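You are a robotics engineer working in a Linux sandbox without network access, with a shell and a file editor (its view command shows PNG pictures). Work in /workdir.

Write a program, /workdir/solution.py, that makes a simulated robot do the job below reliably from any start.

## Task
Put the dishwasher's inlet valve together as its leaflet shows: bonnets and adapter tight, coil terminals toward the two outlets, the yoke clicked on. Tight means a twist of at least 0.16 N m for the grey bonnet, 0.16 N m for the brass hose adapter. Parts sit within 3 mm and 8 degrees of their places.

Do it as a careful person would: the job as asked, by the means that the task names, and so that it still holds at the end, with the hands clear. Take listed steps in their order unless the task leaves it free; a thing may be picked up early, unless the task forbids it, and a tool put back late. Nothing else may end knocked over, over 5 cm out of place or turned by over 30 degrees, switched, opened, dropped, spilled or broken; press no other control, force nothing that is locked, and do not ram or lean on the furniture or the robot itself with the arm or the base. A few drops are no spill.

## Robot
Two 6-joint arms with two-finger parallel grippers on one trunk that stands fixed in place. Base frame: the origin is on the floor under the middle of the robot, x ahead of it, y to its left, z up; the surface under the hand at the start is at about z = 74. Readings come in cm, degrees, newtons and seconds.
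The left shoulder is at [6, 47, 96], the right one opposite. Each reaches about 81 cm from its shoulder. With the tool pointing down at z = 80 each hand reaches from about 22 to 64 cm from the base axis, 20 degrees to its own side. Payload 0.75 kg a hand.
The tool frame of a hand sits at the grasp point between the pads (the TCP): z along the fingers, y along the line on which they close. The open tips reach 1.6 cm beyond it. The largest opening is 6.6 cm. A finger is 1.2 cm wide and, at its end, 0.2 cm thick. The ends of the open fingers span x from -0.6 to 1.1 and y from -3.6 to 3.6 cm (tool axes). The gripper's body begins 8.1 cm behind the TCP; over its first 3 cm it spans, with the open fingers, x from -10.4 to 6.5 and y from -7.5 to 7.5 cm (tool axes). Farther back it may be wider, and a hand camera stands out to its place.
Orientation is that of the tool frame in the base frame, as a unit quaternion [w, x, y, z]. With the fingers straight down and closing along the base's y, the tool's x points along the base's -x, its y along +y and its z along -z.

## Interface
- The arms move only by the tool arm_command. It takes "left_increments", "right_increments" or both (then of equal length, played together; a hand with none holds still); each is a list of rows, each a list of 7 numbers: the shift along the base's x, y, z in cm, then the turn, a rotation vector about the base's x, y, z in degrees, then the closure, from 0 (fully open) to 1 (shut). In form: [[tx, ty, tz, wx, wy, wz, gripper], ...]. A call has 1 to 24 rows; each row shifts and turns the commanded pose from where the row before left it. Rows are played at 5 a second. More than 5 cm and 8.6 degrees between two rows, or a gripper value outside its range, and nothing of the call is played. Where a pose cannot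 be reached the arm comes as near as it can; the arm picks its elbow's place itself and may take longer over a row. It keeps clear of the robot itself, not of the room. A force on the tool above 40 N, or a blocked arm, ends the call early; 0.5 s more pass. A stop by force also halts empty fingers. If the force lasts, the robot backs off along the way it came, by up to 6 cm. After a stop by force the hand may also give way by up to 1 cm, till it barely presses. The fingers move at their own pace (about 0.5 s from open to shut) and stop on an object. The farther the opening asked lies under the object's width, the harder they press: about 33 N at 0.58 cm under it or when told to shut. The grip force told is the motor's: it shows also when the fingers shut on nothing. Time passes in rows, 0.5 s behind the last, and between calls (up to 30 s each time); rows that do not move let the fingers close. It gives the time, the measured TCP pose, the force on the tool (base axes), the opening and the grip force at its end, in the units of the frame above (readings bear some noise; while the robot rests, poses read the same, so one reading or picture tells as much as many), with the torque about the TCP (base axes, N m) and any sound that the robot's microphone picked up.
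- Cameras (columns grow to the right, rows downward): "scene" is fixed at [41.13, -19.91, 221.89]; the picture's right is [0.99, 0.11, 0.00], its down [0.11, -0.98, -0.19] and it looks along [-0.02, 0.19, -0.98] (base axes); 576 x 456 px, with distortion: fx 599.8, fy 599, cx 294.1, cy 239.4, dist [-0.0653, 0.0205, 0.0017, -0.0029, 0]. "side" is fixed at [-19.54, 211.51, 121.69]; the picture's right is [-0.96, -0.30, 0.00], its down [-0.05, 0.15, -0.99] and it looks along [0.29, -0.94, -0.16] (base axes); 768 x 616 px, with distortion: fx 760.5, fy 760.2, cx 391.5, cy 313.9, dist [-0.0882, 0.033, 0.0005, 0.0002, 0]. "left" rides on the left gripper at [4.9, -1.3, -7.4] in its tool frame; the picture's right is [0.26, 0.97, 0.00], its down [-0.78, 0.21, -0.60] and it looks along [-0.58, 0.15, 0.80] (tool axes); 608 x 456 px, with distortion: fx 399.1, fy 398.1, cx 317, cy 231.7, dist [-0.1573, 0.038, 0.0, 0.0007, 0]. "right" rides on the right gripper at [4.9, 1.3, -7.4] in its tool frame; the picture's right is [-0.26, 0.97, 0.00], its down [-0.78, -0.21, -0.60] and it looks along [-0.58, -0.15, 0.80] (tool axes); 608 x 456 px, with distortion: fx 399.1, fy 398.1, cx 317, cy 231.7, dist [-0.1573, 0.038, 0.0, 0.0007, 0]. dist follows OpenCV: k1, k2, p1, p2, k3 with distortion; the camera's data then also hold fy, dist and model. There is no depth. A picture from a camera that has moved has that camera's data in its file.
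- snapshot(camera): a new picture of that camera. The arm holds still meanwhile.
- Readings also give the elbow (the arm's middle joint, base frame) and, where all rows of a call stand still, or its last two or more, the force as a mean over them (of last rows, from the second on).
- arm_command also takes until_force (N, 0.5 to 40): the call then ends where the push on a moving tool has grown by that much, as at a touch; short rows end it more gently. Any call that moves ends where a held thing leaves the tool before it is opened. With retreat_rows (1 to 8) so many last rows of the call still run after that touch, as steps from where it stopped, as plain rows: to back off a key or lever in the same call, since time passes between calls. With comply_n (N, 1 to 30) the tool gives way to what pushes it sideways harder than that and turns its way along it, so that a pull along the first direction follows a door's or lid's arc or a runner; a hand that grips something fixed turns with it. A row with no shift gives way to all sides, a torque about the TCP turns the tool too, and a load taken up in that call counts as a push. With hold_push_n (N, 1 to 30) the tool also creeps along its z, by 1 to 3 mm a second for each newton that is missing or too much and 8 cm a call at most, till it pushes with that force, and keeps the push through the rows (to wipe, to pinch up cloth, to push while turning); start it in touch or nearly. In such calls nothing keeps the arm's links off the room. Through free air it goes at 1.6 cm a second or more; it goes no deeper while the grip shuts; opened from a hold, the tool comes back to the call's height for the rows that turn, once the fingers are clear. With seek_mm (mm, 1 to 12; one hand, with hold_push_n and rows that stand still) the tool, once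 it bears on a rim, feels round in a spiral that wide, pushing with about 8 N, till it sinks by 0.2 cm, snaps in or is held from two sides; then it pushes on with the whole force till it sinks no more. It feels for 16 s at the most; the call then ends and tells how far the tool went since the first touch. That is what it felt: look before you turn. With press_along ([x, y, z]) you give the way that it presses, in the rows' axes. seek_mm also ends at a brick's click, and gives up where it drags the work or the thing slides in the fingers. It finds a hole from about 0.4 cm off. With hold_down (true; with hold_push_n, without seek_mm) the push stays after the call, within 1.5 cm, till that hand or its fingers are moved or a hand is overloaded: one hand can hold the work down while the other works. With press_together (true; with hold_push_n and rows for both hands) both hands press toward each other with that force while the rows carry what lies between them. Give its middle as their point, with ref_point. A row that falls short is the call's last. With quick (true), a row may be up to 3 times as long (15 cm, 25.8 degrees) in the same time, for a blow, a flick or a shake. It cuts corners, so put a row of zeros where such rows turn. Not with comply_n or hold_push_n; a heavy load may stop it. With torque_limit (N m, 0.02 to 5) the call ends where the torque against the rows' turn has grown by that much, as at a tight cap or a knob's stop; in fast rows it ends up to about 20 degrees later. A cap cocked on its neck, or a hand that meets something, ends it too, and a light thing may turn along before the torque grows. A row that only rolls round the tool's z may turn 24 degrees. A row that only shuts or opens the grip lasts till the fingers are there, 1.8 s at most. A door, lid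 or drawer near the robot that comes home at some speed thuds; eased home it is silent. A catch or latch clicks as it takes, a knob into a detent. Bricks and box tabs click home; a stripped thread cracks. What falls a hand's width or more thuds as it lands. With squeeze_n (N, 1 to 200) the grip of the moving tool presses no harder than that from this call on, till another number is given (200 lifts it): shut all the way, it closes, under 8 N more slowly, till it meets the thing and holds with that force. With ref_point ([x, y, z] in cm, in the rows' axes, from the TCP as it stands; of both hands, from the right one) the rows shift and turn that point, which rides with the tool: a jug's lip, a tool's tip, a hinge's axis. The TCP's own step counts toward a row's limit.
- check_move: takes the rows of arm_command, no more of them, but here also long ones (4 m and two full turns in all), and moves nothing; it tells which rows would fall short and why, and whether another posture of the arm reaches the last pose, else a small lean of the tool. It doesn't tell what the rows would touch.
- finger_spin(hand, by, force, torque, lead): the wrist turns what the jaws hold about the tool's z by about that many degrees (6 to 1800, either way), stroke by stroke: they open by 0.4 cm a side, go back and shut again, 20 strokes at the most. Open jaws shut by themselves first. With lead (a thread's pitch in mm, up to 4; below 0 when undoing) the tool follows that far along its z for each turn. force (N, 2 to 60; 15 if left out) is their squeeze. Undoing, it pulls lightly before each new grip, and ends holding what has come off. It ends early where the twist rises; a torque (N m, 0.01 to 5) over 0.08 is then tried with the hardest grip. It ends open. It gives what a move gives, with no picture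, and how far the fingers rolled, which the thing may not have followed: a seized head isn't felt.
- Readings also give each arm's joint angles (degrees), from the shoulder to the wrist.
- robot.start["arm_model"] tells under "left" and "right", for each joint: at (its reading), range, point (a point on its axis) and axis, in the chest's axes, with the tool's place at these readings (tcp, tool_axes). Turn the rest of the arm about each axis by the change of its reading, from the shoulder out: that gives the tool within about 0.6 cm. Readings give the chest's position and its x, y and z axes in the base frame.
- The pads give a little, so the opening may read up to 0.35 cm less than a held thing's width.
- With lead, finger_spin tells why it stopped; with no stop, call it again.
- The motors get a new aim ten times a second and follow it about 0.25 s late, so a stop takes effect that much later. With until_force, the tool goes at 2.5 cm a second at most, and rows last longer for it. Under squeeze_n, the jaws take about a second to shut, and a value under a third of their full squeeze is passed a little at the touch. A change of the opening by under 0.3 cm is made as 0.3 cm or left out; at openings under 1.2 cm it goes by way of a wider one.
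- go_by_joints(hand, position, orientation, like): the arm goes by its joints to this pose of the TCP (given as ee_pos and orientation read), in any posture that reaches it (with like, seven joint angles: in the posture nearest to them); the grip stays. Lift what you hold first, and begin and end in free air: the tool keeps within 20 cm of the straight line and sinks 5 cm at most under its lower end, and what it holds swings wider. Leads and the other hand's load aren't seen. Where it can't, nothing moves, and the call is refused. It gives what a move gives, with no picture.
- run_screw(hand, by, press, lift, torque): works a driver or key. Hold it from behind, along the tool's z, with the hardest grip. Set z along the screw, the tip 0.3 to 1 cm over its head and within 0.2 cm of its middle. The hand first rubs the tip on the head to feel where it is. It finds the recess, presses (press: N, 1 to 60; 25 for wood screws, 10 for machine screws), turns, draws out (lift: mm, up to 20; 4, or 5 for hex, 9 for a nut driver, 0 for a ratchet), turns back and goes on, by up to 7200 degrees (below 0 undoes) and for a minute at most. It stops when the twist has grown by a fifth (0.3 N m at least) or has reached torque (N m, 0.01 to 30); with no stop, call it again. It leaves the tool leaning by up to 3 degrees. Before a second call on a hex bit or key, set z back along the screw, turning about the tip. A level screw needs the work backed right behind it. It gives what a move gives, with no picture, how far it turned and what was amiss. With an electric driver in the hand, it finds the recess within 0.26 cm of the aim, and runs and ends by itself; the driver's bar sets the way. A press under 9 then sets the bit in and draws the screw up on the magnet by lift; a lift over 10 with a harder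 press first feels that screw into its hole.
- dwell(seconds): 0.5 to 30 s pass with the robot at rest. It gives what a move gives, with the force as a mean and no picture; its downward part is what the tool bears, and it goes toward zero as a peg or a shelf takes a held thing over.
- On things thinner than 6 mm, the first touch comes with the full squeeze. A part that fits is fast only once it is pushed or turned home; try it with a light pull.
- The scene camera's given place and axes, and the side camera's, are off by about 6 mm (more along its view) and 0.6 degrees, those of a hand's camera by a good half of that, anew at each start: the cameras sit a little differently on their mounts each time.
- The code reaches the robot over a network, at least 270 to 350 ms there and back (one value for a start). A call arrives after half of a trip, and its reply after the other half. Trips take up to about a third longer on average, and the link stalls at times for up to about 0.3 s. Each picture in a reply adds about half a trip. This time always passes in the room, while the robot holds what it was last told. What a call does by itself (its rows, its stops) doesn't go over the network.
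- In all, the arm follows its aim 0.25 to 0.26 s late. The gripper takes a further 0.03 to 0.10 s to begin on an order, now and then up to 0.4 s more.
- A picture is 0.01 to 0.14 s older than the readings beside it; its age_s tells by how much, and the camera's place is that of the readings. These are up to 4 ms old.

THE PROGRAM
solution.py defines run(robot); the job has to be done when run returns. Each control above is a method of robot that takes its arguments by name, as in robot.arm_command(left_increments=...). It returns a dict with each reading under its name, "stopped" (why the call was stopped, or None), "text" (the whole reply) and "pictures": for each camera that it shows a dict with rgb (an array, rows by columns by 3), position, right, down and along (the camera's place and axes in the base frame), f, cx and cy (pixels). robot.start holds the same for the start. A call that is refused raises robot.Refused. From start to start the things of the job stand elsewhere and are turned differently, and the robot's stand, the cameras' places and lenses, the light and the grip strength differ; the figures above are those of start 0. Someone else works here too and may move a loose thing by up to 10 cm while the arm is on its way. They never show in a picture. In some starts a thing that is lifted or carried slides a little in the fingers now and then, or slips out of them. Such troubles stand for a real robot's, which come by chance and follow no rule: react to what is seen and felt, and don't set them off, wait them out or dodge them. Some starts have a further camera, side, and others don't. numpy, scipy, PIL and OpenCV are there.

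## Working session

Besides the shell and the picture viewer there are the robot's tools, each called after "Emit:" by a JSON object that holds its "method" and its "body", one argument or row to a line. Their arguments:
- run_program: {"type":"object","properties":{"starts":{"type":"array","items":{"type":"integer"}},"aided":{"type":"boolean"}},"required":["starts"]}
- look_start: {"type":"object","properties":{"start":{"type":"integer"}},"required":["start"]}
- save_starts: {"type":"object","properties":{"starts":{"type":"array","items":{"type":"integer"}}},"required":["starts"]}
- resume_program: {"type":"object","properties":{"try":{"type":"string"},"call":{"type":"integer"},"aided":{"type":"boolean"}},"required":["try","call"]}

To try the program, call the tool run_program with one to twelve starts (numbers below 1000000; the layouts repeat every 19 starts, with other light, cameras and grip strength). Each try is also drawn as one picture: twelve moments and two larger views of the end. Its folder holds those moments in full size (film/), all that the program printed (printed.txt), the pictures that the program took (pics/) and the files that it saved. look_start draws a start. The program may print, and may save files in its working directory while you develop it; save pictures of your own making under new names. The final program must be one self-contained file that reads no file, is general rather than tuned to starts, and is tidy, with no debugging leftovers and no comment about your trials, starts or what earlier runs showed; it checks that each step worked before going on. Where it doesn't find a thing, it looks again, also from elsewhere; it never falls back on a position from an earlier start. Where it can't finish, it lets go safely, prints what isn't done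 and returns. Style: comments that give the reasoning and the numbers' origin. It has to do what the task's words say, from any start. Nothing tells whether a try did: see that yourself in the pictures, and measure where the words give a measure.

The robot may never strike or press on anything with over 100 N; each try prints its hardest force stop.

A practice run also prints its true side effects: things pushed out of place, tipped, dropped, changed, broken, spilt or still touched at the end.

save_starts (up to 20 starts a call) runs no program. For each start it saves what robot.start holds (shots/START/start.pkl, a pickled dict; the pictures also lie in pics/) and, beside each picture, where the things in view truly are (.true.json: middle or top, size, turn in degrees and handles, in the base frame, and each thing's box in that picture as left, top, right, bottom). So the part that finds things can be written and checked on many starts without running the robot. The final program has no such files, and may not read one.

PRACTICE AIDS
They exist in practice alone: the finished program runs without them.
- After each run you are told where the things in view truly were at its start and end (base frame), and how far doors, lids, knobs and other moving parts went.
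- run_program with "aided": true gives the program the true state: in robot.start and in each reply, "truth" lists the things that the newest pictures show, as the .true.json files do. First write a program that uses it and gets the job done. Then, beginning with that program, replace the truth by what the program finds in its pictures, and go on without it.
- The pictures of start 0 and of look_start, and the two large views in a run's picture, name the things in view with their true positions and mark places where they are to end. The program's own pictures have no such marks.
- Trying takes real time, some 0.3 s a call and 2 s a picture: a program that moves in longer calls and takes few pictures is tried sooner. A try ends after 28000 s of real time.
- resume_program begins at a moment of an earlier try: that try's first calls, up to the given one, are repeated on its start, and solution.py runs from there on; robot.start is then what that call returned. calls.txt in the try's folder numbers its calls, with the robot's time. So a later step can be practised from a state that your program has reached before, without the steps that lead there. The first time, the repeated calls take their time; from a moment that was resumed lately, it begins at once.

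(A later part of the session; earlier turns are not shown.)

View /workdir/v/a.png

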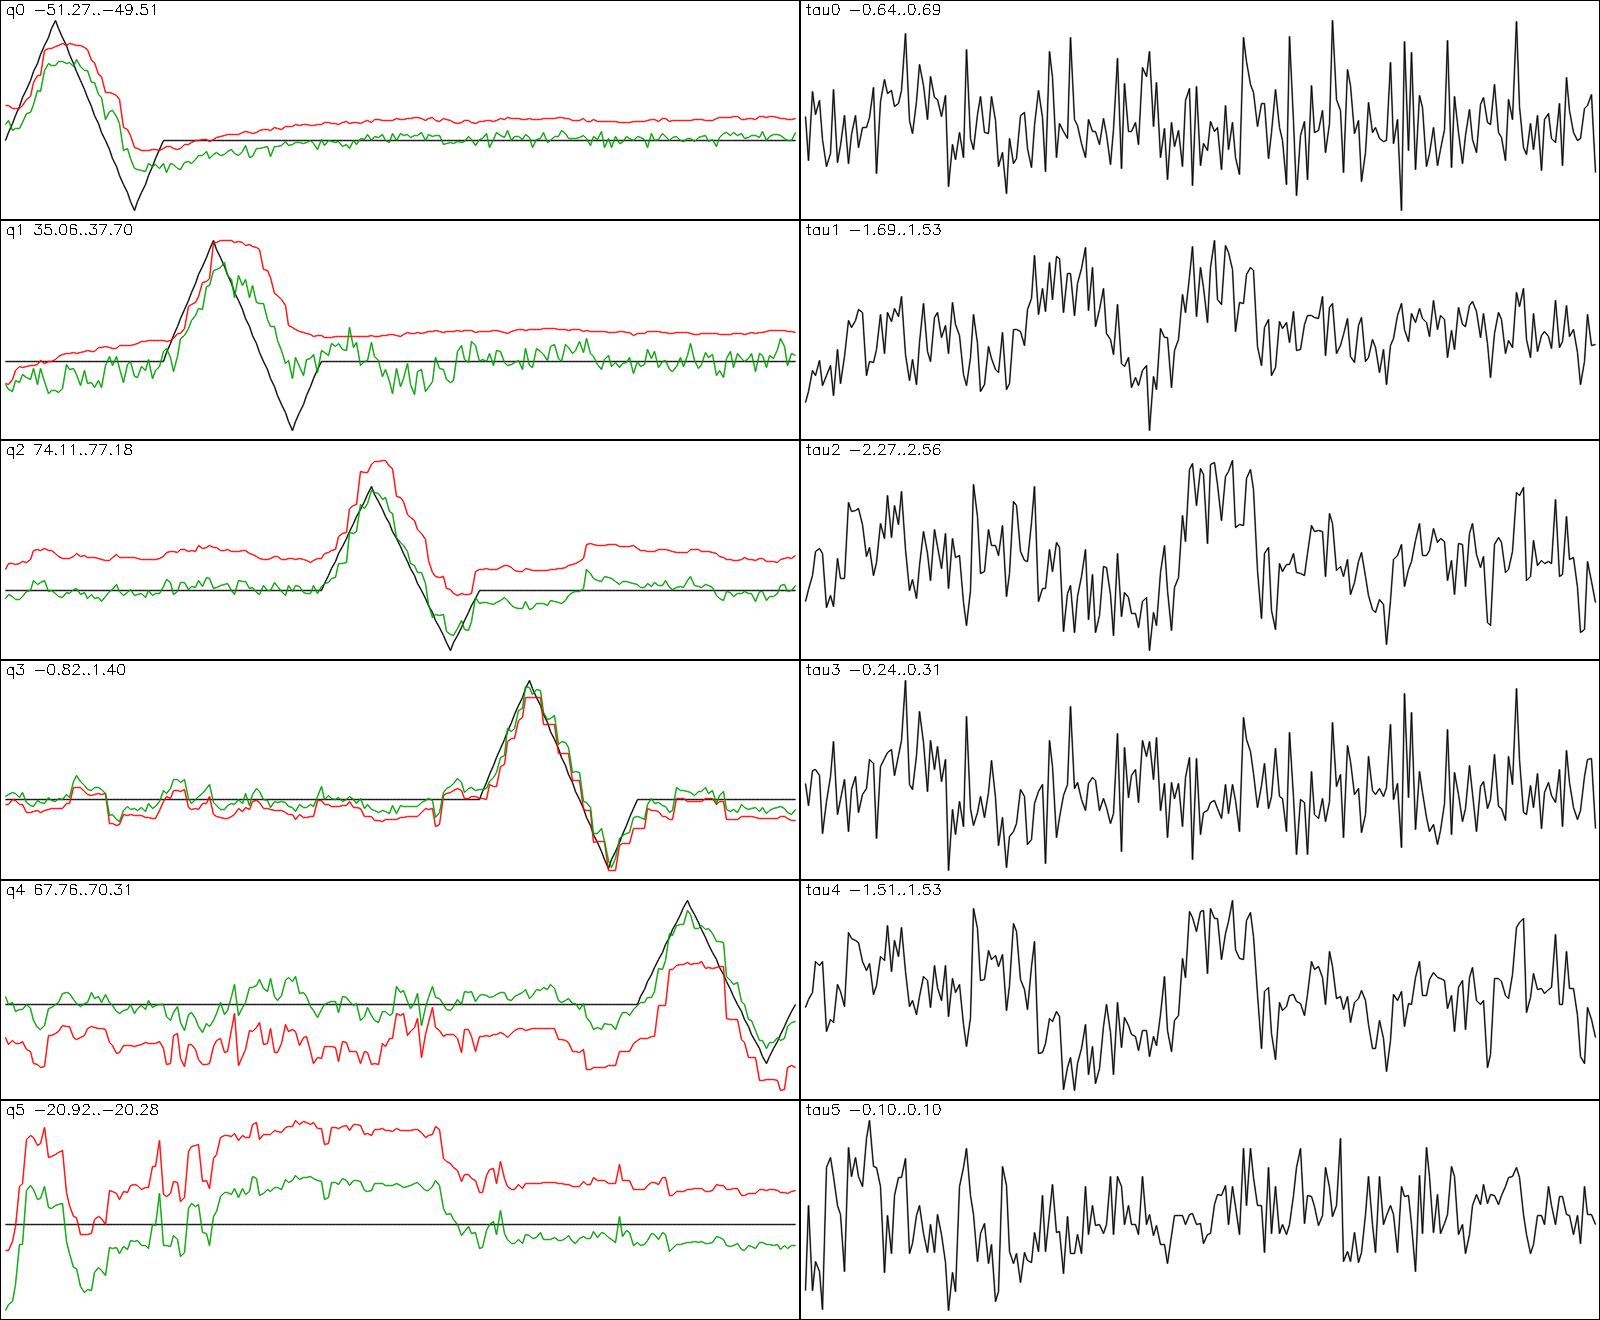

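```bash
cd /workdir; ls; wc -l src/*.py exp.py lab.py
```

```text
__pycache__
body.par
build.sh
calib.pkl
dev.py
exp.py
fitbody.py
fitfing.py
fitparts.py
jest.py
kin.py
lab.py
lagan.py
layouts.py
mont.py
offcal.py
pics
runs
shapes_dev.py
shots
solution.py
src
start0
tools.py
v
work.py
   83 src/a_geom.py
  341 src/b_vision.py
   93 src/c_belief.py
   75 src/d_kin.py
  160 src/e_parts.py
  134 src/f_arm.py
   83 src/g_bench.py
   55 src/i_plan.py
  102 exp.py
   27 lab.py
 1153 total
```

```bash
cd /workdir; cat src/a_geom.py src/b_vision.py
```

```text
import cv2
import numpy as np
from scipy.spatial.transform import Rotation

# ----------------------------------------------------------------------------
# Poses are 4 x 4 matrices; lengths are in cm and angles in degrees.
# ----------------------------------------------------------------------------
X, Y, Z = np.eye(3)
inv = np.linalg.inv


def norm(v):
    return float(np.linalg.norm(v))


def unit(v):
    return np.asarray(v, float) / max(norm(v), 1e-9)


def wrap(angle, period=360.0):
    return (angle + period / 2) % period - period / 2


def rot(vector):
    """Rotation matrix of a rotation vector."""
    return cv2.Rodrigues(np.radians(np.asarray(vector, float)))[0]


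def rotvec(matrix):
    return np.degrees(Rotation.from_matrix(matrix[:3, :3]).as_rotvec())


def pose(position=(0, 0, 0), rotation=None):
    result = np.eye(4)
    result[:3, 3] = position
    if rotation is not None:
        result[:3, :3] = rotation
    return result


def shift(x=0.0, y=0.0, z=0.0):
    return pose((x, y, z))


def turn(vector):
    return pose(rotation=rot(vector))


def step(six):
    """The small motion given by a shift and a rotation vector."""
    return pose(six[:3], rot(six[3:]))


def six(motion):
    return np.r_[motion[:3, 3], rotvec(motion)]


def apply(frame, points):
    return np.asarray(points, float) @ frame[:3, :3].T + frame[:3, 3]


def angle_between(a, b):
    return float(np.degrees(np.arctan2(norm(np.cross(a, b)), np.dot(a, b))))


def swing(a, b):
    """The shortest rotation that takes direction a to direction b."""
    return rot(unit(np.cross(a, b)) * angle_between(a, b))


def heading(v):
    return float(np.degrees(np.arctan2(v[1], v[0])))


def toward(angle):
    return np.array([np.cos(np.radians(angle)), np.sin(np.radians(angle)), 0.0])


def adjoint(frame):
    """The matrix that carries a small motion from a frame's own axes to its parent's."""
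    result = np.kron(np.eye(2), frame[:3, :3])
    result[:3, 3:] = np.radians(np.cross(frame[:3, 3], frame[:3, :3].T).T)
    return result


# ----------------------------------------------------------------------------
# Edge models, and how they are matched to a picture
# ----------------------------------------------------------------------------
class Shape:
    """Sampled edges of a thing, with the solids that hide them."""

    SKIN = 0.03  # solids are shrunk by this much, so that they don't hide their own edges

    def __init__(self, spacing=0.25):
        self.spacing = spacing
        self.creases = []  # point, tangent, weight
        self.walls = []    # point on the axis, axis, radius, slope, weight
        self.tubes = []    # foot, axis, length, bore radius, outer radius
        self.blocks = []   # rows of (outward normal, offset)

    def _count(self, length, least):
        return max(least, int(length / self.spacing + 0.5))

    def ring(self, radius, z, at=np.eye(4), weight=1.0):
        count = self._count(2 * np.pi * radius, 12)
        for a in np.arange(count) * 360 / count:
            out = toward(a)
            self.creases.append(np.r_[apply(at, radius * out + z * Z), at[:3, :3] @ np.cross(Z, out), weight])

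    def line(self, a, b, at=np.eye(4), weight=1.0):
        a, b = apply(at, [a, b])
        count = self._count(norm(b - a) / 1.5, 2)
        for s in (np.arange(count) + 0.5) / count:
            self.creases.append(np.r_[a + s * (b - a), unit(b - a), weight])

    def wall(self, r0, z0, r1, z1, at=np.eye(4), weight=1.0):
        """A cone or cylinder, of which the two outlines are seen."""
        count = self._count(z1 - z0, 2)
        for s in (np.arange(count) + 0.5) / count:
            self.walls.append(np.r_[apply(at, (z0 + s * (z1 - z0)) * Z), at[:3, 2],
                                    r0 + s * (r1 - r0), (r1 - r0) / (z1 - z0), weight])

    def tube(self, bore, radius, z0, z1, at=np.eye(4)):
        self.tubes.append(np.r_[apply(at, (z0 + self.SKIN) * Z), at[:3, 2], z1 - z0 - 2 * self.SKIN,
                                bore + self.SKIN if bore else 0.0, radius - self.SKIN])

    def barrel(self, radius, z0, z1, bore=0.0, at=np.eye(4), weight=1.0):
        self.wall(radius, z0, radius, z1, at, weight)
        self.tube(bore, radius, z0, z1, at)

    def lathe(self, profile, bore=0.0, at=np.eye(4)):
        """A turned solid from rows of (radius, z, weight of the rim there), with a bore right through."""
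        for radius, z, weight in profile:
            if weight:
                self.ring(radius, z, at, weight)
        for (r0, z0, _), (r1, z1, _) in zip(profile, profile[1:]):
            if z1 - z0 > 0.25 and r0 == r1:
                self.wall(r0, z0, r1, z1, at)
            if z1 - z0 > 2 * self.SKIN:
                self.tube(bore, min(r0, r1), z0, z1, at)

    def block(self, low, high, at=np.eye(4)):
        normals = np.r_[at[:3, :3].T, -at[:3, :3].T]
        self.blocks.append(np.c_[normals, np.r_[high, np.negative(low)] + normals @ at[:3, 3] - self.SKIN])

    def frustum(self, near, far):
        """A solid between two level rectangles, each given as (x0, x1, y0, y1, z)."""
        corners = np.array([[(r[i], r[j], r[4]) for i, j in ((0, 2), (1, 2), (1, 3), (0, 3))] for r in (near, far)])
        faces = [*corners[:, :3], *([corners[0, i - 1], corners[0, i], corners[1, i]] for i in range(4))]
        rows = []
        for a, b, c in faces:
            normal = unit(np.cross(b - a, c - a))
            normal *= np.sign(normal @ (a - corners.mean((0, 1))))
            rows.append(np.r_[normal, normal @ a - self.SKIN])
        self.blocks.append(np.array(rows))

    def frame(self, low, high, z, at=np.eye(4), weight=1.0, corner=0.0):
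        """The four sides of a level rectangle."""
        for y in (low[1], high[1]):
            self.line((low[0] + corner, y, z), (high[0] - corner, y, z), at, weight)
        for x in (low[0], high[0]):
            self.line((x, low[1] + corner, z), (x, high[1] - corner, z), at, weight)

    def box(self, low, high, weight=1.0, corner=0.0, foot=True):
        """A box; a rounded edge is drawn where its bulge lies, 0.3 radii inside the sharp one."""
        low, high = np.add(low, 0.3 * corner), np.subtract(high, 0.3 * corner)
        self.block(low, high)
        for z in (low[2], high[2])[0 if foot else 1:]:
            self.frame(low, high, z, weight=weight, corner=corner)
        for x in (low[0], high[0]):
            for y in (low[1], high[1]):
                self.line((x, y, low[2] + corner), (x, y, high[2] - corner), weight=weight)

    def done(self):
        self.creases = np.reshape(self.creases, (-1, 7))
        self.walls = np.reshape(self.walls, (-1, 9))
        self.tubes = np.reshape(self.tubes, (-1, 9))
        self.blocks = np.reshape(self.blocks, (-1, 6, 4))
        return self

    def edges(self, eye):
        """Points, tangents and weights of all edges, for an eye given in the shape's frame."""
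        centre, axis, (radius, slope, weight) = self.walls[:, :3], self.walls[:, 3:6], self.walls[:, 6:].T
        height = np.sum((eye - centre) * axis, 1)
        out = eye - centre - height[:, None] * axis
        distance = np.linalg.norm(out, axis=1) + 1e-9
        out /= distance[:, None]
        cos = (radius + slope * height) / distance
        sin = np.sqrt(np.clip(1 - cos ** 2, 0, 1))
        rows = [self.creases]
        for side in (-1, 1):
            spoke = cos[:, None] * out + side * sin[:, None] * np.cross(axis, out)
            rows.append(np.c_[centre + radius[:, None] * spoke, axis + slope[:, None] * spoke, weight * (sin > 0)])
        rows = np.concatenate(rows)
        return rows[:, :3], rows[:, 3:6], rows[:, 6]

    def distance(self, points):
        """How far each point is from the solids (below 0: within one)."""
        result = np.full(len(points), np.inf)
        if len(self.tubes):
            axis, (length, bore, radius) = self.tubes[:, 3:6], self.tubes[:, 6:].T
            out = points[:, None] - self.tubes[:, :3]
            z = np.sum(out * axis, 2)
            r = np.sqrt(np.maximum(np.sum(out * out, 2) - z * z, 0))
            gaps = np.stack([np.maximum(r - radius, np.where(bore > 0, bore - r, -np.inf)),
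                             np.maximum(-z, z - length)], -1)
            result = self._beyond(gaps)
        if len(self.blocks):
            gaps = np.einsum("pk,bfk->pbf", points, self.blocks[..., :3]) - self.blocks[..., 3]
            result = np.minimum(result, self._beyond(gaps))
        return result - self.SKIN

    @staticmethod
    def _beyond(gaps):
        return (np.linalg.norm(gaps.clip(min=0), axis=2) + gaps.max(2).clip(max=0)).min(1)

    def hides(self, eye, points):
        """Which of the points lie behind or within one of the solids."""
        rays = points - eye
        hidden = np.zeros(len(points), bool)
        if len(self.tubes):
            axis, (length, bore, radius) = self.tubes[:, 3:6], self.tubes[:, 6:].T
            start = eye - self.tubes[:, :3]
            z0, dz = np.sum(start * axis, 1), rays @ axis.T + 1e-9
            a = np.sum(rays ** 2, 1)[:, None] - dz ** 2 + 1e-9
            b = (rays @ start.T - z0 * dz) / a
            c = b * b - (np.sum(start ** 2, 1) - z0 ** 2) / a
            outer, inner = (np.sqrt(np.maximum(c + r ** 2 / a, 0)) for r in (radius, bore))
            enter = np.maximum(np.maximum(np.minimum(-z0 / dz, (length - z0) / dz), -b - outer), 0)
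            leave = np.minimum(np.minimum(np.maximum(-z0 / dz, (length - z0) / dz), outer - b), 1)
            hidden |= np.any((leave > enter + 1e-6) & ((enter < -b - inner) | (leave > inner - b)), 1)
        if len(self.blocks):
            normals = self.blocks[..., :3]
            speed = (rays @ normals.reshape(-1, 3).T).reshape(len(points), -1, 6) + 1e-9
            cut = (self.blocks[..., 3] - normals @ eye) / speed
            hidden |= np.any(np.where(speed > 0, cut, 1).min(2).clip(max=1)
                             > np.where(speed < 0, cut, 0).max(2).clip(min=0), 1)
        return hidden


class Picture:
    """A camera picture with its lens and its gradients."""

    def __init__(self, data):
        self.rgb = np.ascontiguousarray(data["rgb"])
        self.height, self.width = self.rgb.shape[:2]
        self.focal = np.array([data["f"], data.get("fy", data["f"])])
        self.centre = np.array([data["cx"], data["cy"]])
        self.dist = np.array(data.get("dist", np.zeros(5)), float)
        self.given = pose(data["position"], Rotation.from_matrix(
            np.c_[data["right"], data["down"], data["along"]]).as_matrix())
        # Brightness and two colour differences; shadows leave no edge in the latter, so they count more.
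        mix = np.array([[0.33, 0.34, 0.33], [0.8, -0.8, 0.0], [0.4, 0.4, -0.8]], np.float32)
        self.planes = cv2.GaussianBlur(cv2.transform(self.rgb.astype(np.float32), mix), (0, 0), 0.7)
        self.planes[..., 1:] = cv2.GaussianBlur(self.planes[..., 1:], (0, 0), 0.7)
        self.du = cv2.Scharr(self.planes, -1, 1, 0, scale=1 / 32)
        self.dv = cv2.Scharr(self.planes, -1, 0, 1, scale=1 / 32)
        # Most of a picture is plain, so the median gradient measures the grain.
        self.grain = float(np.median(np.linalg.norm(self.du[::3, ::3], axis=2))) + 0.15
        self.maps = None

    def project(self, points):
        """Pixels of points given in the camera's frame."""
        points = np.asarray(points, float)
        xy = np.clip(points[..., :2] / np.maximum(points[..., 2:], 0.1), -1.5, 1.5)
        x, y = xy[..., 0], xy[..., 1]
        k1, k2, p1, p2, k3 = self.dist
        r2 = x * x + y * y
        scale = 1 + r2 * (k1 + r2 * (k2 + r2 * k3))
        return self.centre + self.focal * np.stack([x * scale + 2 * p1 * x * y + p2 * (r2 + 2 * x * x),
                                                    y * scale + 2 * p2 * x * y + p1 * (r2 + 2 * y * y)], -1)

    def rays(self, pixels):
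        pixels = np.asarray(pixels, float)
        rays = np.concatenate([(pixels - self.centre) / self.focal, np.ones(pixels.shape[:-1] + (1,))], -1)
        for _ in range(10):
            rays[..., :2] += (pixels - self.project(rays)) / self.focal
        return rays

    def inside(self, pixels, margin=3):
        return np.all((pixels > margin) & (pixels < (self.width - 1 - margin, self.height - 1 - margin)), -1)

    @staticmethod
    def sample(image, pixels):
        return cv2.remap(image, pixels.astype(np.float32), None, cv2.INTER_LINEAR, borderMode=cv2.BORDER_REPLICATE)

    def strength(self, pixels, normals):
        """How strong an edge with the given normal is at each pixel (one row of pixels to a normal)."""
        along = normals[:, None, ::-1] * (1, -1)
        du, dv = (sum(self.sample(g, pixels + k * along) for k in (-1.2, 0, 1.2)) / 3 for g in (self.du, self.dv))
        nu, nv = normals[:, None, :1], normals[:, None, 1:]
        across, askew = np.sum((du * nu + dv * nv) ** 2, 2), np.sum((du * nv - dv * nu) ** 2, 2)
        return np.sqrt(np.maximum(across - 2 * askew, 0)) / self.grain

    def nearest_edges(self, pixels, normals, reach):
        """For each pixel the offset along its normal to the likeliest edge, and that edge's quality (0 to 1)."""
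        pitch = 0.5 if reach < 5 else 1.0
        offsets = np.arange(-reach - pitch, reach + 1.5 * pitch, pitch)
        s = self.strength(pixels[:, None] + offsets[:, None] * normals[:, None], normals)
        before, here, after = s[:, :-2], s[:, 1:-1], s[:, 2:]
        merit = ((here > before) & (here >= after)) * np.sqrt(np.clip(here - 2, 0, 30))
        merit *= np.exp(-(offsets[1:-1] / reach) ** 2)
        rows, best = np.arange(len(s)), merit.argmax(1)
        before, here, after = before[rows, best], here[rows, best], after[rows, best]
        fine = (after - before) / np.maximum(4 * here - 2 * before - 2 * after, 1e-6)
        return offsets[best + 1] + pitch * fine.clip(-1, 1), (merit[rows, best] > 0) * np.clip((here - 2) / 4, 0, 1)

    def edge_maps(self):
        """For each of eight normal directions, how near to a clear edge of that direction each pixel is."""
        if self.maps is None:
            uu, uv, vv = (np.sum(a * b, 2) for a, b in ((self.du, self.du), (self.du, self.dv), (self.dv, self.dv)))
            self.maps = []
            for angle in np.arange(8) * 22.5:
                c, s, _ = toward(angle)
                across = np.float32(c * c) * uu + np.float32(2 * c * s) * uv + np.float32(s * s) * vv
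                level = np.sqrt(np.maximum(across - 5 * (uu + vv - across), 0)) / self.grain
                level = cv2.dilate(np.clip(level / 4 - 0.5, 0, 1), np.ones((3, 3)))
                self.maps.append(cv2.GaussianBlur(level, (0, 0), 1.0))
        return self.maps

    def best_shifts(self, pixels, normals, weights, reach):
        """The mean match of an outline for each shift of up to `reach` pixels (rows, columns)."""
        maps = [np.pad(m, reach) for m in self.edge_maps()]
        bins = np.round(np.arctan2(normals[:, 1], normals[:, 0]) * 8 / np.pi).astype(int) % 8
        total = np.zeros((2 * reach + 1,) * 2, np.float32)
        for (u, v), k, weight in zip(np.round(pixels).astype(int), bins, weights):
            total += np.float32(weight) * maps[k][v:v + 2 * reach + 1, u:u + 2 * reach + 1]
        return total / max(weights.sum(), 1e-6)

    def outline(self, shape, place, others=(), blind=None):
        """The visible edge points of a shape at `place` in the camera's frame.

        `others` lists (shape, place) of what may stand in front. Returns the points' indices, the points
        in the shape's frame, their pixels, their normals in the picture and their weights.
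        """
        eye = inv(place)[:3, 3]
        points, tangents, weights = shape.edges(eye)
        seen = apply(place, points)
        pixels = self.project(seen)
        keep = np.flatnonzero(self.inside(pixels) & (seen[:, 2] > 1) & (weights > 0))
        if blind is not None:
            keep = keep[~blind[pixels[keep, 1].astype(int), pixels[keep, 0].astype(int)]]
        for other, other_place in [(shape, place), *others]:
            if len(keep):
                back = inv(other_place)
                keep = keep[~other.hides(back[:3, 3], apply(back, seen[keep]))]
        along = self.project(seen[keep] + 0.01 * tangents[keep] @ place[:3, :3].T) - pixels[keep]
        normals = along[:, ::-1] * (1, -1) / (np.linalg.norm(along, axis=1, keepdims=True) + 1e-9)
        return keep, points[keep], pixels[keep], normals, weights[keep]

    def slopes(self, place, points, normals):
        """Pixels moved along the normals for each cm and degree that the shape moves in its own frame."""
        seen = apply(place, points)
        base = self.project(seen)
        by_shift = np.stack([np.sum((self.project(seen + 0.01 * axis) - base) * normals, 1) * 100
                             for axis in place[:3, :3].T], 1)
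        return np.c_[by_shift, np.radians(np.cross(points, by_shift))]


def robust(residuals, scale):
    """Tukey's weights."""
    return np.clip(1 - (residuals / scale) ** 2, 0, 1) ** 2


def rough_match(picture, shape, place, cov, others):
    """The likeliest change of a place that is too vague for the nearest edges to be the right ones.

    The outline is slid about as a whole, for a few values of what else changes it most (as a rule its turn).
    """
    _, points, _, normals, _ = picture.outline(shape, place, others)
    middle = np.tile(points.mean(0), (2, 1))
    gain, slopes = picture.slopes(place, middle, np.eye(2)), picture.slopes(place, points, normals)
    scatter = gain @ cov @ gain.T + np.eye(2)
    by_shift = cov @ gain.T @ inv(scatter)
    remaining = cov - by_shift @ gain @ cov
    root = np.linalg.cholesky(remaining + 1e-8 * np.eye(6))
    _, sizes, modes = np.linalg.svd(slopes @ root, full_matrices=False)
    mode, count = root @ modes[0], min(int(1.2 * sizes[0] / np.sqrt(len(points))), 7)
    reach = int(min(3 * np.sqrt(scatter.diagonal().max()) + 2, 90))
    shifts = np.stack(np.meshgrid(*[np.arange(-reach, reach + 1)] * 2), -1)
    unlikely = np.sum(shifts @ inv(scatter) * shifts, 2)
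    best = (-np.inf, np.zeros(6), np.zeros(2))
    for sigmas in np.arange(-count, count + 1) * 2.5 / (count + 0.5):
        _, _, pixels, normals, weights = picture.outline(shape, place @ step(sigmas * mode), others)
        merit = picture.best_shifts(pixels, normals, weights, reach) - 0.006 * (unlikely + sigmas ** 2)
        if merit.max() > best[0]:
            best = (merit.max(), sigmas * mode, shifts.reshape(-1, 2)[merit.argmax()])
    _, change, moved = best
    aim = picture.project(apply(place @ step(change), middle[0])) + moved
    for _ in range(3):
        change = change + by_shift @ (aim - picture.project(apply(place @ step(change), middle[0])))
    return change


def match(picture, shape, place, cov, others=()):
    """Fits a shape to a picture, from a first guess of its place in the camera's frame with covariance `cov`.

    Returns the place, its information matrix, the share of the outline that lies on edges, and the share
    of the outline that is in view.
    """
    free = picture.outline(shape, place)[4].sum()
    _, points, pixels, normals, weights = picture.outline(shape, place, others)
    if len(points) < 8:
        return place, np.zeros((6, 6)), 0.0, 0.0
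    slopes = picture.slopes(place, points, normals)
    doubt = np.sqrt(np.sum(slopes @ cov * slopes, 1))
    change = rough_match(picture, shape, place, cov, others) if doubt.max() > 2 else np.zeros(6)
    for reach in [r for r in (8, 6, 4.5, 3.5) if r < doubt.max()] + [2.5, 2, 2]:
        here = place @ step(change)
        _, points, pixels, normals, weights = picture.outline(shape, here, others)
        if len(points) < 8:
            return place, np.zeros((6, 6)), 0.0, 0.0
        offsets, quality = picture.nearest_edges(pixels, normals, reach)
        slopes = picture.slopes(here, points, normals)
        wanted = offsets + slopes @ change
        for scale in (1.5, 1.0, 0.7, 0.6):
            # An edge is good to a third of the reach, or 0.7 pixels in the last rounds.
            trust = weights * quality * robust(wanted - slopes @ change, scale * reach) / (reach / 3) ** 2
            information = slopes.T @ (slopes * trust[:, None])
            change = cov @ np.linalg.solve(np.eye(6) + information @ cov, slopes.T @ (trust * wanted))
    support = np.sum(weights * quality * robust(wanted - slopes @ change, 2.0)) / weights.sum()
    # Errors of the model and of shading are shared by neighbouring points: count them as 20 at the most.
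    information *= min(1.0, 20 / max(support * weights.sum(), 1))
    return place @ step(change), information, float(support), float(weights.sum() / max(free, 1e-6))
```

```bash
cd /workdir; cat src/c_belief.py src/d_kin.py src/e_parts.py
```

```text
# ----------------------------------------------------------------------------
# One Kalman filter holds the errors of both arms and the poses of all things.
# Each picture thus calibrates the arm while it places the things in view.
# ----------------------------------------------------------------------------
class Belief:
    def __init__(self):
        self.links = []
        self.cov = np.zeros((0, 0))

    def add(self, link, sigma):
        """Makes room for a link's six unknowns and returns their place in the state."""
        self.links.append(link)
        self.cov = np.pad(self.cov, (0, 6))
        self.cov[-6:, -6:] = np.diag(np.square(sigma))
        return slice(len(self.cov) - 6, len(self.cov))

    def relation(self, link, reference):
        """A link's pose in the reference's frame (None: the base frame), and its slopes by the state."""
        place, slopes = link.chain()
        if reference is not None:
            origin, origin_slopes = reference.chain()
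            place = inv(origin) @ place
            slopes = slopes - adjoint(inv(place)) @ origin_slopes
        return place, slopes

    def spread(self, link, reference):
        slopes = self.relation(link, reference)[1]
        return slopes @ self.cov @ slopes.T

    def surprise(self, link, reference, measured, information):
        """By how many standard deviations a measured pose differs from the expected one."""
        place, slopes = self.relation(link, reference)
        error = six(inv(place) @ measured)
        weight = np.linalg.solve(np.eye(6) + information @ slopes @ self.cov @ slopes.T, information)
        return float(np.sqrt(abs(error @ weight @ error)))

    def update(self, link, reference, measured, information):
        place, slopes = self.relation(link, reference)
        cross = self.cov @ slopes.T
        gain = cross @ np.linalg.solve(np.eye(6) + information @ slopes @ cross, information)
        change = gain @ six(inv(place) @ measured)
        self.cov -= gain @ cross.T
        self.cov = (self.cov + self.cov.T) / 2
        for each in self.links:
            each.correct(change[each.index])


class Link:
    """An uncertain pose, fixed to a parent link or (None) to the base frame."""

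    def __init__(self, belief, parent, local, sigma):
        self.belief, self.parent, self.local = belief, parent, local
        self.index = belief.add(self, sigma)

    def correct(self, change):
        self.local = self.local @ step(change)

    def parent_chain(self):
        return self.parent.chain() if self.parent else (np.eye(4), np.zeros((6, len(self.belief.cov))))

    def chain(self):
        """The pose in the base frame, and how it moves in its own axes with each number of the state."""
        origin, slopes = self.parent_chain()
        slopes = adjoint(inv(self.local)) @ slopes
        slopes[:, self.index] += np.eye(6)
        return origin @ self.local, slopes

    @property
    def pose(self):
        return self.parent.pose @ self.local if self.parent else self.local

    def attach(self, parent):
        """Hands the link over to another parent without moving it."""
        self.local, slopes = self.belief.relation(self, parent)
        self.parent = parent
        cov = self.belief.cov
        cov[self.index] = slopes @ cov
        cov[:, self.index] = cov @ slopes.T

    def in_own_axes(self, sigma):
        """The covariance of errors that are given along the parent's axes."""
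        axes = adjoint(pose(rotation=self.local[:3, :3].T))
        return axes @ np.diag(np.square(sigma)) @ axes.T

    def loosen(self, sigma):
        self.belief.cov[self.index, self.index] += self.in_own_axes(sigma)

    def reset(self, parent, local, sigma):
        self.parent, self.local = parent, local
        self.belief.cov[self.index] = self.belief.cov[:, self.index] = 0
        self.loosen(sigma)


# ----------------------------------------------------------------------------
# The arms. Lengths and ranges are those of the robot's arm_model; joints are
# waist, shoulder, elbow, forearm roll, wrist pitch and hand roll.
# ----------------------------------------------------------------------------
UPPER_ARM, FOREARM, HAND = np.array([5.955, 0.0, 30.0]), 30.0, 19.97
JOINT_AXES = (Z, Y, Y, Z, Y, Z)
JOINT_LINKS = (shift(), pose(UPPER_ARM), shift(z=FOREARM), shift(), shift(), shift(z=HAND))
# Inside the stops; the elbow and the wrist pitch also stay clear of straight, where Cartesian rows get stuck.
JOINT_LOW = np.array([-170, -95, 26, -165, 12, -168])
JOINT_HIGH = np.array([170, 68, 165, 165, 123, 168])


def joint_frames(shoulder, joints):
    """The frame behind each joint and, last, the tool's."""
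    frames, frame = [], pose(shoulder)
    for angle, axis, link in zip(joints, JOINT_AXES, JOINT_LINKS):
        frames.append(frame @ turn(angle * axis))
        frame = frames[-1] @ link
    return frames + [frame]


def joint_angles(shoulder, tools):
    """Inverse kinematics (elbow up) of one tool pose or a stack; out of reach, the elbow comes out straight."""
    wrist = tools[..., :3, 3] - HAND * tools[..., :3, 2] - shoulder
    reach, upper = np.linalg.norm(wrist, axis=-1), norm(UPPER_ARM)
    waist = np.arctan2(wrist[..., 1], wrist[..., 0])
    chord = np.arccos(wrist[..., 2] / reach)
    at_shoulder, at_wrist = (np.arccos(np.clip((a * a + reach ** 2 - b * b) / (2 * a * reach), -1, 1))
                             for a, b in ((upper, FOREARM), (FOREARM, upper)))
    lift, slope = chord - at_shoulder - np.arctan2(UPPER_ARM[0], UPPER_ARM[2]), chord + at_wrist
    side = np.stack([-np.sin(waist), np.cos(waist), 0 * waist], -1)
    along = np.stack([np.cos(waist) * np.sin(slope), np.sin(waist) * np.sin(slope), np.cos(slope)], -1)
    m = np.stack([np.cross(side, along), side, along], -2) @ tools[..., :3, :3]
    return np.degrees(np.stack([waist, lift, slope - lift, np.arctan2(m[..., 1, 2], m[..., 0, 2]),
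                                np.arccos(m[..., 2, 2].clip(-1, 1)), np.arctan2(m[..., 2, 1], -m[..., 2, 0])], -1))


def joint_room(joints):
    """Degrees left to the nearest limit."""
    return np.minimum(joints - JOINT_LOW, JOINT_HIGH - joints).min(-1)


class Tool:
    """Where the fingers truly are: the read joint angles plus unknown offsets, on a base that is a little off."""

    def __init__(self, belief, shoulder):
        self.base = Link(belief, None, pose(shoulder), (0.8, 0.8, 0.8, 0.5, 0.5, 0.5))
        # The fingertips lie 2 to 6 degrees off the readings, and most of that arises in the wrist.
        self.index = belief.add(self, (0.7, 0.7, 0.7, 4, 4, 4))
        self.offsets = np.zeros(6)
        self.joints = np.zeros(6)

    def correct(self, change):
        self.offsets += change

    def frames(self, joints):
        return [self.base.local @ frame for frame in joint_frames((0, 0, 0), joints + self.offsets)]

    def joints_for(self, tools):
        """The joint readings at which the tool truly has the given pose (or stack of poses)."""
        return joint_angles(0, inv(self.base.local) @ tools) - self.offsets

    @property
    def pose(self):
        return self.frames(self.joints)[-1]

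    def chain(self):
        base, slopes = self.base.chain()
        *frames, tool = self.frames(self.joints)
        back = inv(tool)
        slopes = adjoint(back @ base) @ slopes
        slopes[:, self.index] = np.stack([adjoint(back @ f)[:, 3:] @ a for f, a in zip(frames, JOINT_AXES)], 1)
        return tool, slopes


# ----------------------------------------------------------------------------
# The parts, as measured in calibrated hand-camera pictures. A part's frame has
# its origin under its middle and z up as it stands in the valve. The body's
# origin lies between the two seats, with the outlets toward -y.
# ----------------------------------------------------------------------------
INLET, SEATS = (0.0, 5.4), ((-3.0, 0.0), (3.0, 0.0))
PLATE_TOP, SEAT_FLOOR, SEAT_RIM, INLET_RIM = 0.3, 2.83, 3.4, 5.0


def body_shape():
    s = Shape()
    s.block((-6.2, -2.6, 0), (6.2, 7.4, PLATE_TOP))
    s.frame((-6.2, -2.6), (6.2, 7.4), PLATE_TOP)
    s.block((-3, -1.07, 0), (3, 1.07, 1.86))
    s.block((-0.97, 0, 0), (0.97, 5.4, 1.87))
    for side, seat in zip((-1, 1), SEATS):
        for y in (-1.4, 6.0):
            s.ring(0.275, PLATE_TOP, shift(5.2 * side, y))
        s.line((-3, 1.07 * side, 1.86), (3, 1.07 * side, 1.86), weight=0.5)
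        s.line((0.97 * side, 1.07, 1.87), (0.97 * side, 5.4, 1.87), weight=0.5)
        at = shift(*seat)
        s.lathe([(1.79, PLATE_TOP, 1), (1.79, 2.2, 0), (1.6, SEAT_FLOOR, 0)], at=at)
        s.tube(1.28, 1.6, SEAT_FLOOR - 0.1, SEAT_RIM, at)
        s.wall(1.72, 2.5, 1.72, 3.3, at)
        s.ring(1.6, SEAT_RIM, at)
        s.ring(1.28, SEAT_RIM, at)
        s.ring(0.385, SEAT_FLOOR, at, weight=2)
        s.lathe([(0.6, 1.8, 0), (0.6, 3.4, 0), (0.55, 4.4, 0), (0.5, 4.71, 1)], at=at @ shift(z=1.23) @ turn(90 * X))
    at = shift(*INLET)
    s.lathe([(1.44, PLATE_TOP, 1), (1.44, 2.5, 0)], at=at)
    s.tube(1.01, 1.26, 2.4, INLET_RIM, at)
    s.wall(1.33, 3.8, 1.33, 4.9, at)
    s.ring(1.26, INLET_RIM, at)
    s.ring(1.01, INLET_RIM, at)
    return s.done()


def restrictor_shape():
    s = Shape(0.15)
    s.lathe([(0.95, 0.08, 1), (0.95, 1.21, 1)])
    s.ring(0.235, 1.31, weight=2)
    return s.done()


def strainer_shape():
    s = Shape(0.15)
    s.lathe([(0.96, 0.08, 1), (0.96, 2.0, 1)])
    s.ring(0.735, 2.0)
    return s.done()


def adapter_shape():
    s = Shape(0.2)
    s.lathe([(1.72, 0.1, 1), (1.72, 2.13, 0.5)], bore=1.36)
    s.lathe([(1.55, 1.9, 0), (1.55, 2.15, 0), (1.55, 2.5, 1), (0.69, 2.9, 0), (0.69, 3.85, 0.5)])
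    s.ring(0.55, 3.85)
    s.ring(1.36, 0.0)
    return s.done()


def diaphragm_shape():
    s = Shape(0.15)
    s.lathe([(1.2, 0.1, 0), (1.2, 0.15, 1), (1.2, 0.2, 0)])
    s.tube(0, 1.1, 0, 0.3)
    s.tube(0, 0.94, 0, 0.6)
    s.lathe([(0.945, 0.4, 1), (0.945, 1.6, 1)], bore=0.66)
    s.ring(0.66, 1.6)
    return s.done()


def plunger_shape():
    s = Shape(0.15)
    s.lathe([(0.595, 0.08, 0.5), (0.595, 3.15, 0.3), (0.33, 3.2, 0), (0.33, 3.92, 2)])
    return s.done()


def bonnet_shape():
    s = Shape(0.2)
    s.lathe([(2.13, 0.05, 1), (2.13, 1.95, 1)], bore=1.73)
    s.ring(1.73, 0.0)
    s.tube(0.7, 2.13, 1.3, 1.95)
    s.lathe([(0.955, 2.0, 0.3), (0.955, 5.9, 1)])
    return s.done()


def coil_shape():
    s = Shape(0.2)
    s.box((-1.82, -1.82, 0), (1.82, 1.82, 3), corner=0.16)
    s.box((-1.11, -2.34, 1.3), (1.11, -1.7, 2.6), 0.5, 0.16)
    s.block((-0.6, -3.3, 1.69), (0.6, -2.3, 2.29))
    for side in (-1, 1):
        s.ring(1.035, 1.5 + 1.5 * side)
        for z in (1.69, 2.29):
            s.line((0.58 * side, -2.34, z), (0.58 * side, -3.3, z))
        for y in (-1.1, 1.1):
            s.line((1.81 * side, y, 0.1), (1.81 * side, y, 2.9))
    return s.done()


def yoke_shape():
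    s = Shape(0.2)
    s.box((-4.72, -1.5, 0), (4.72, 1.5, 0.78), corner=0.05)
    s.box((-1.09, -0.97, 0.78), (1.09, 0.97, 1.95), 0.5, 0.15, foot=False)
    for seat in SEATS:
        s.ring(1.02, 0.78, shift(*seat))
        s.ring(1.02, 0.0, shift(*seat))
    return s.done()


def block_shape():
    s = Shape(0.3)
    s.box((-4.03, -1.82, 0), (4.03, 1.82, 1.62), corner=0.1)
    for x in (-2.2, 2.2):
        s.ring(0.68, 1.62, shift(x))
    return s.done()


class Kind:
    """A kind of part.

    grips: where the fingers may take it, as (point, closing axis or None for any radius, width); the first
    is the one for fitting it. rests: how else than upright it can lie, as (rotation vector, moves to right it).
    """

    def __init__(self, name, shape, colour, grips=(), rests=(), screws=False):
        self.name, self.shape, self.colour, self.grips, self.screws = name, shape, colour, grips, screws
        self.round = bool(grips) and grips[0][1] is None
        self.points = shape.creases[:, :3]
        self.middle = (self.points.min(0) + self.points.max(0)) / 2
        self.size = np.linalg.norm(self.points, axis=1).max()
        self.rests = [(np.eye(4), 0)]
        for vector, moves in rests:
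            # Each rest is placed with the part's middle over the origin.
            tipped = turn(vector) @ pose(-self.middle)
            self.rests.append((shift(z=-apply(tipped, self.points)[:, 2].min()) @ tipped, moves))


def round_kind(name, shape, colour, grips, lying, screws=False, upside_down=True):
    return Kind(name, shape, colour, [((0, 0, z), None, width) for z, width in grips],
                [(lying * Y, 1)] + [(180 * Y, 2)] * upside_down, screws)


def coil_kind(colour):
    return Kind(colour + " coil", coil_shape(), colour, [((0, 0, 2.0), X, 3.62), ((0, 1.2, 1.5), Z, 3.0)],
                [(-90 * X, 1), (180 * X, 2), (90 * Y, 2), (-90 * Y, 2)])


BODY = Kind("body", body_shape(), "white", [((*INLET, 4.0), X, 2.66), ((*INLET, 4.0), Y, 2.66)])
RESTRICTOR = round_kind("restrictor", restrictor_shape(), "green", [(0.95, 1.9), (0.65, 1.9)], 90)
STRAINER = round_kind("strainer", strainer_shape(), "yellow", [(1.55, 1.92), (1.0, 1.92)], 90)
ADAPTER = round_kind("adapter", adapter_shape(), "brass", [(1.4, 3.44)], 90, screws=True, upside_down=False)
DIAPHRAGM = round_kind("diaphragm", diaphragm_shape(), "red", [(1.2, 1.89)], 100)
PLUNGER = round_kind("plunger", plunger_shape(), "steel", [(2.2, 1.19), (1.6, 1.19)], 90, upside_down=False)
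BONNET = round_kind("bonnet", bonnet_shape(), "grey", [(4.3, 1.91), (3.3, 1.91), (1.1, 4.26)], 107, screws=True,
                    upside_down=False)
BLUE_COIL, ORANGE_COIL = coil_kind("blue"), coil_kind("orange")
YOKE = Kind("yoke", yoke_shape(), "black", [((0, 0, 1.5), Y, 1.94), ((0, 0, 1.5), X, 2.18)], [(180 * X, 2), (90 * X, 1), (-90 * X, 1)])
BLOCK = Kind("plunger block", block_shape(), "wood")
```

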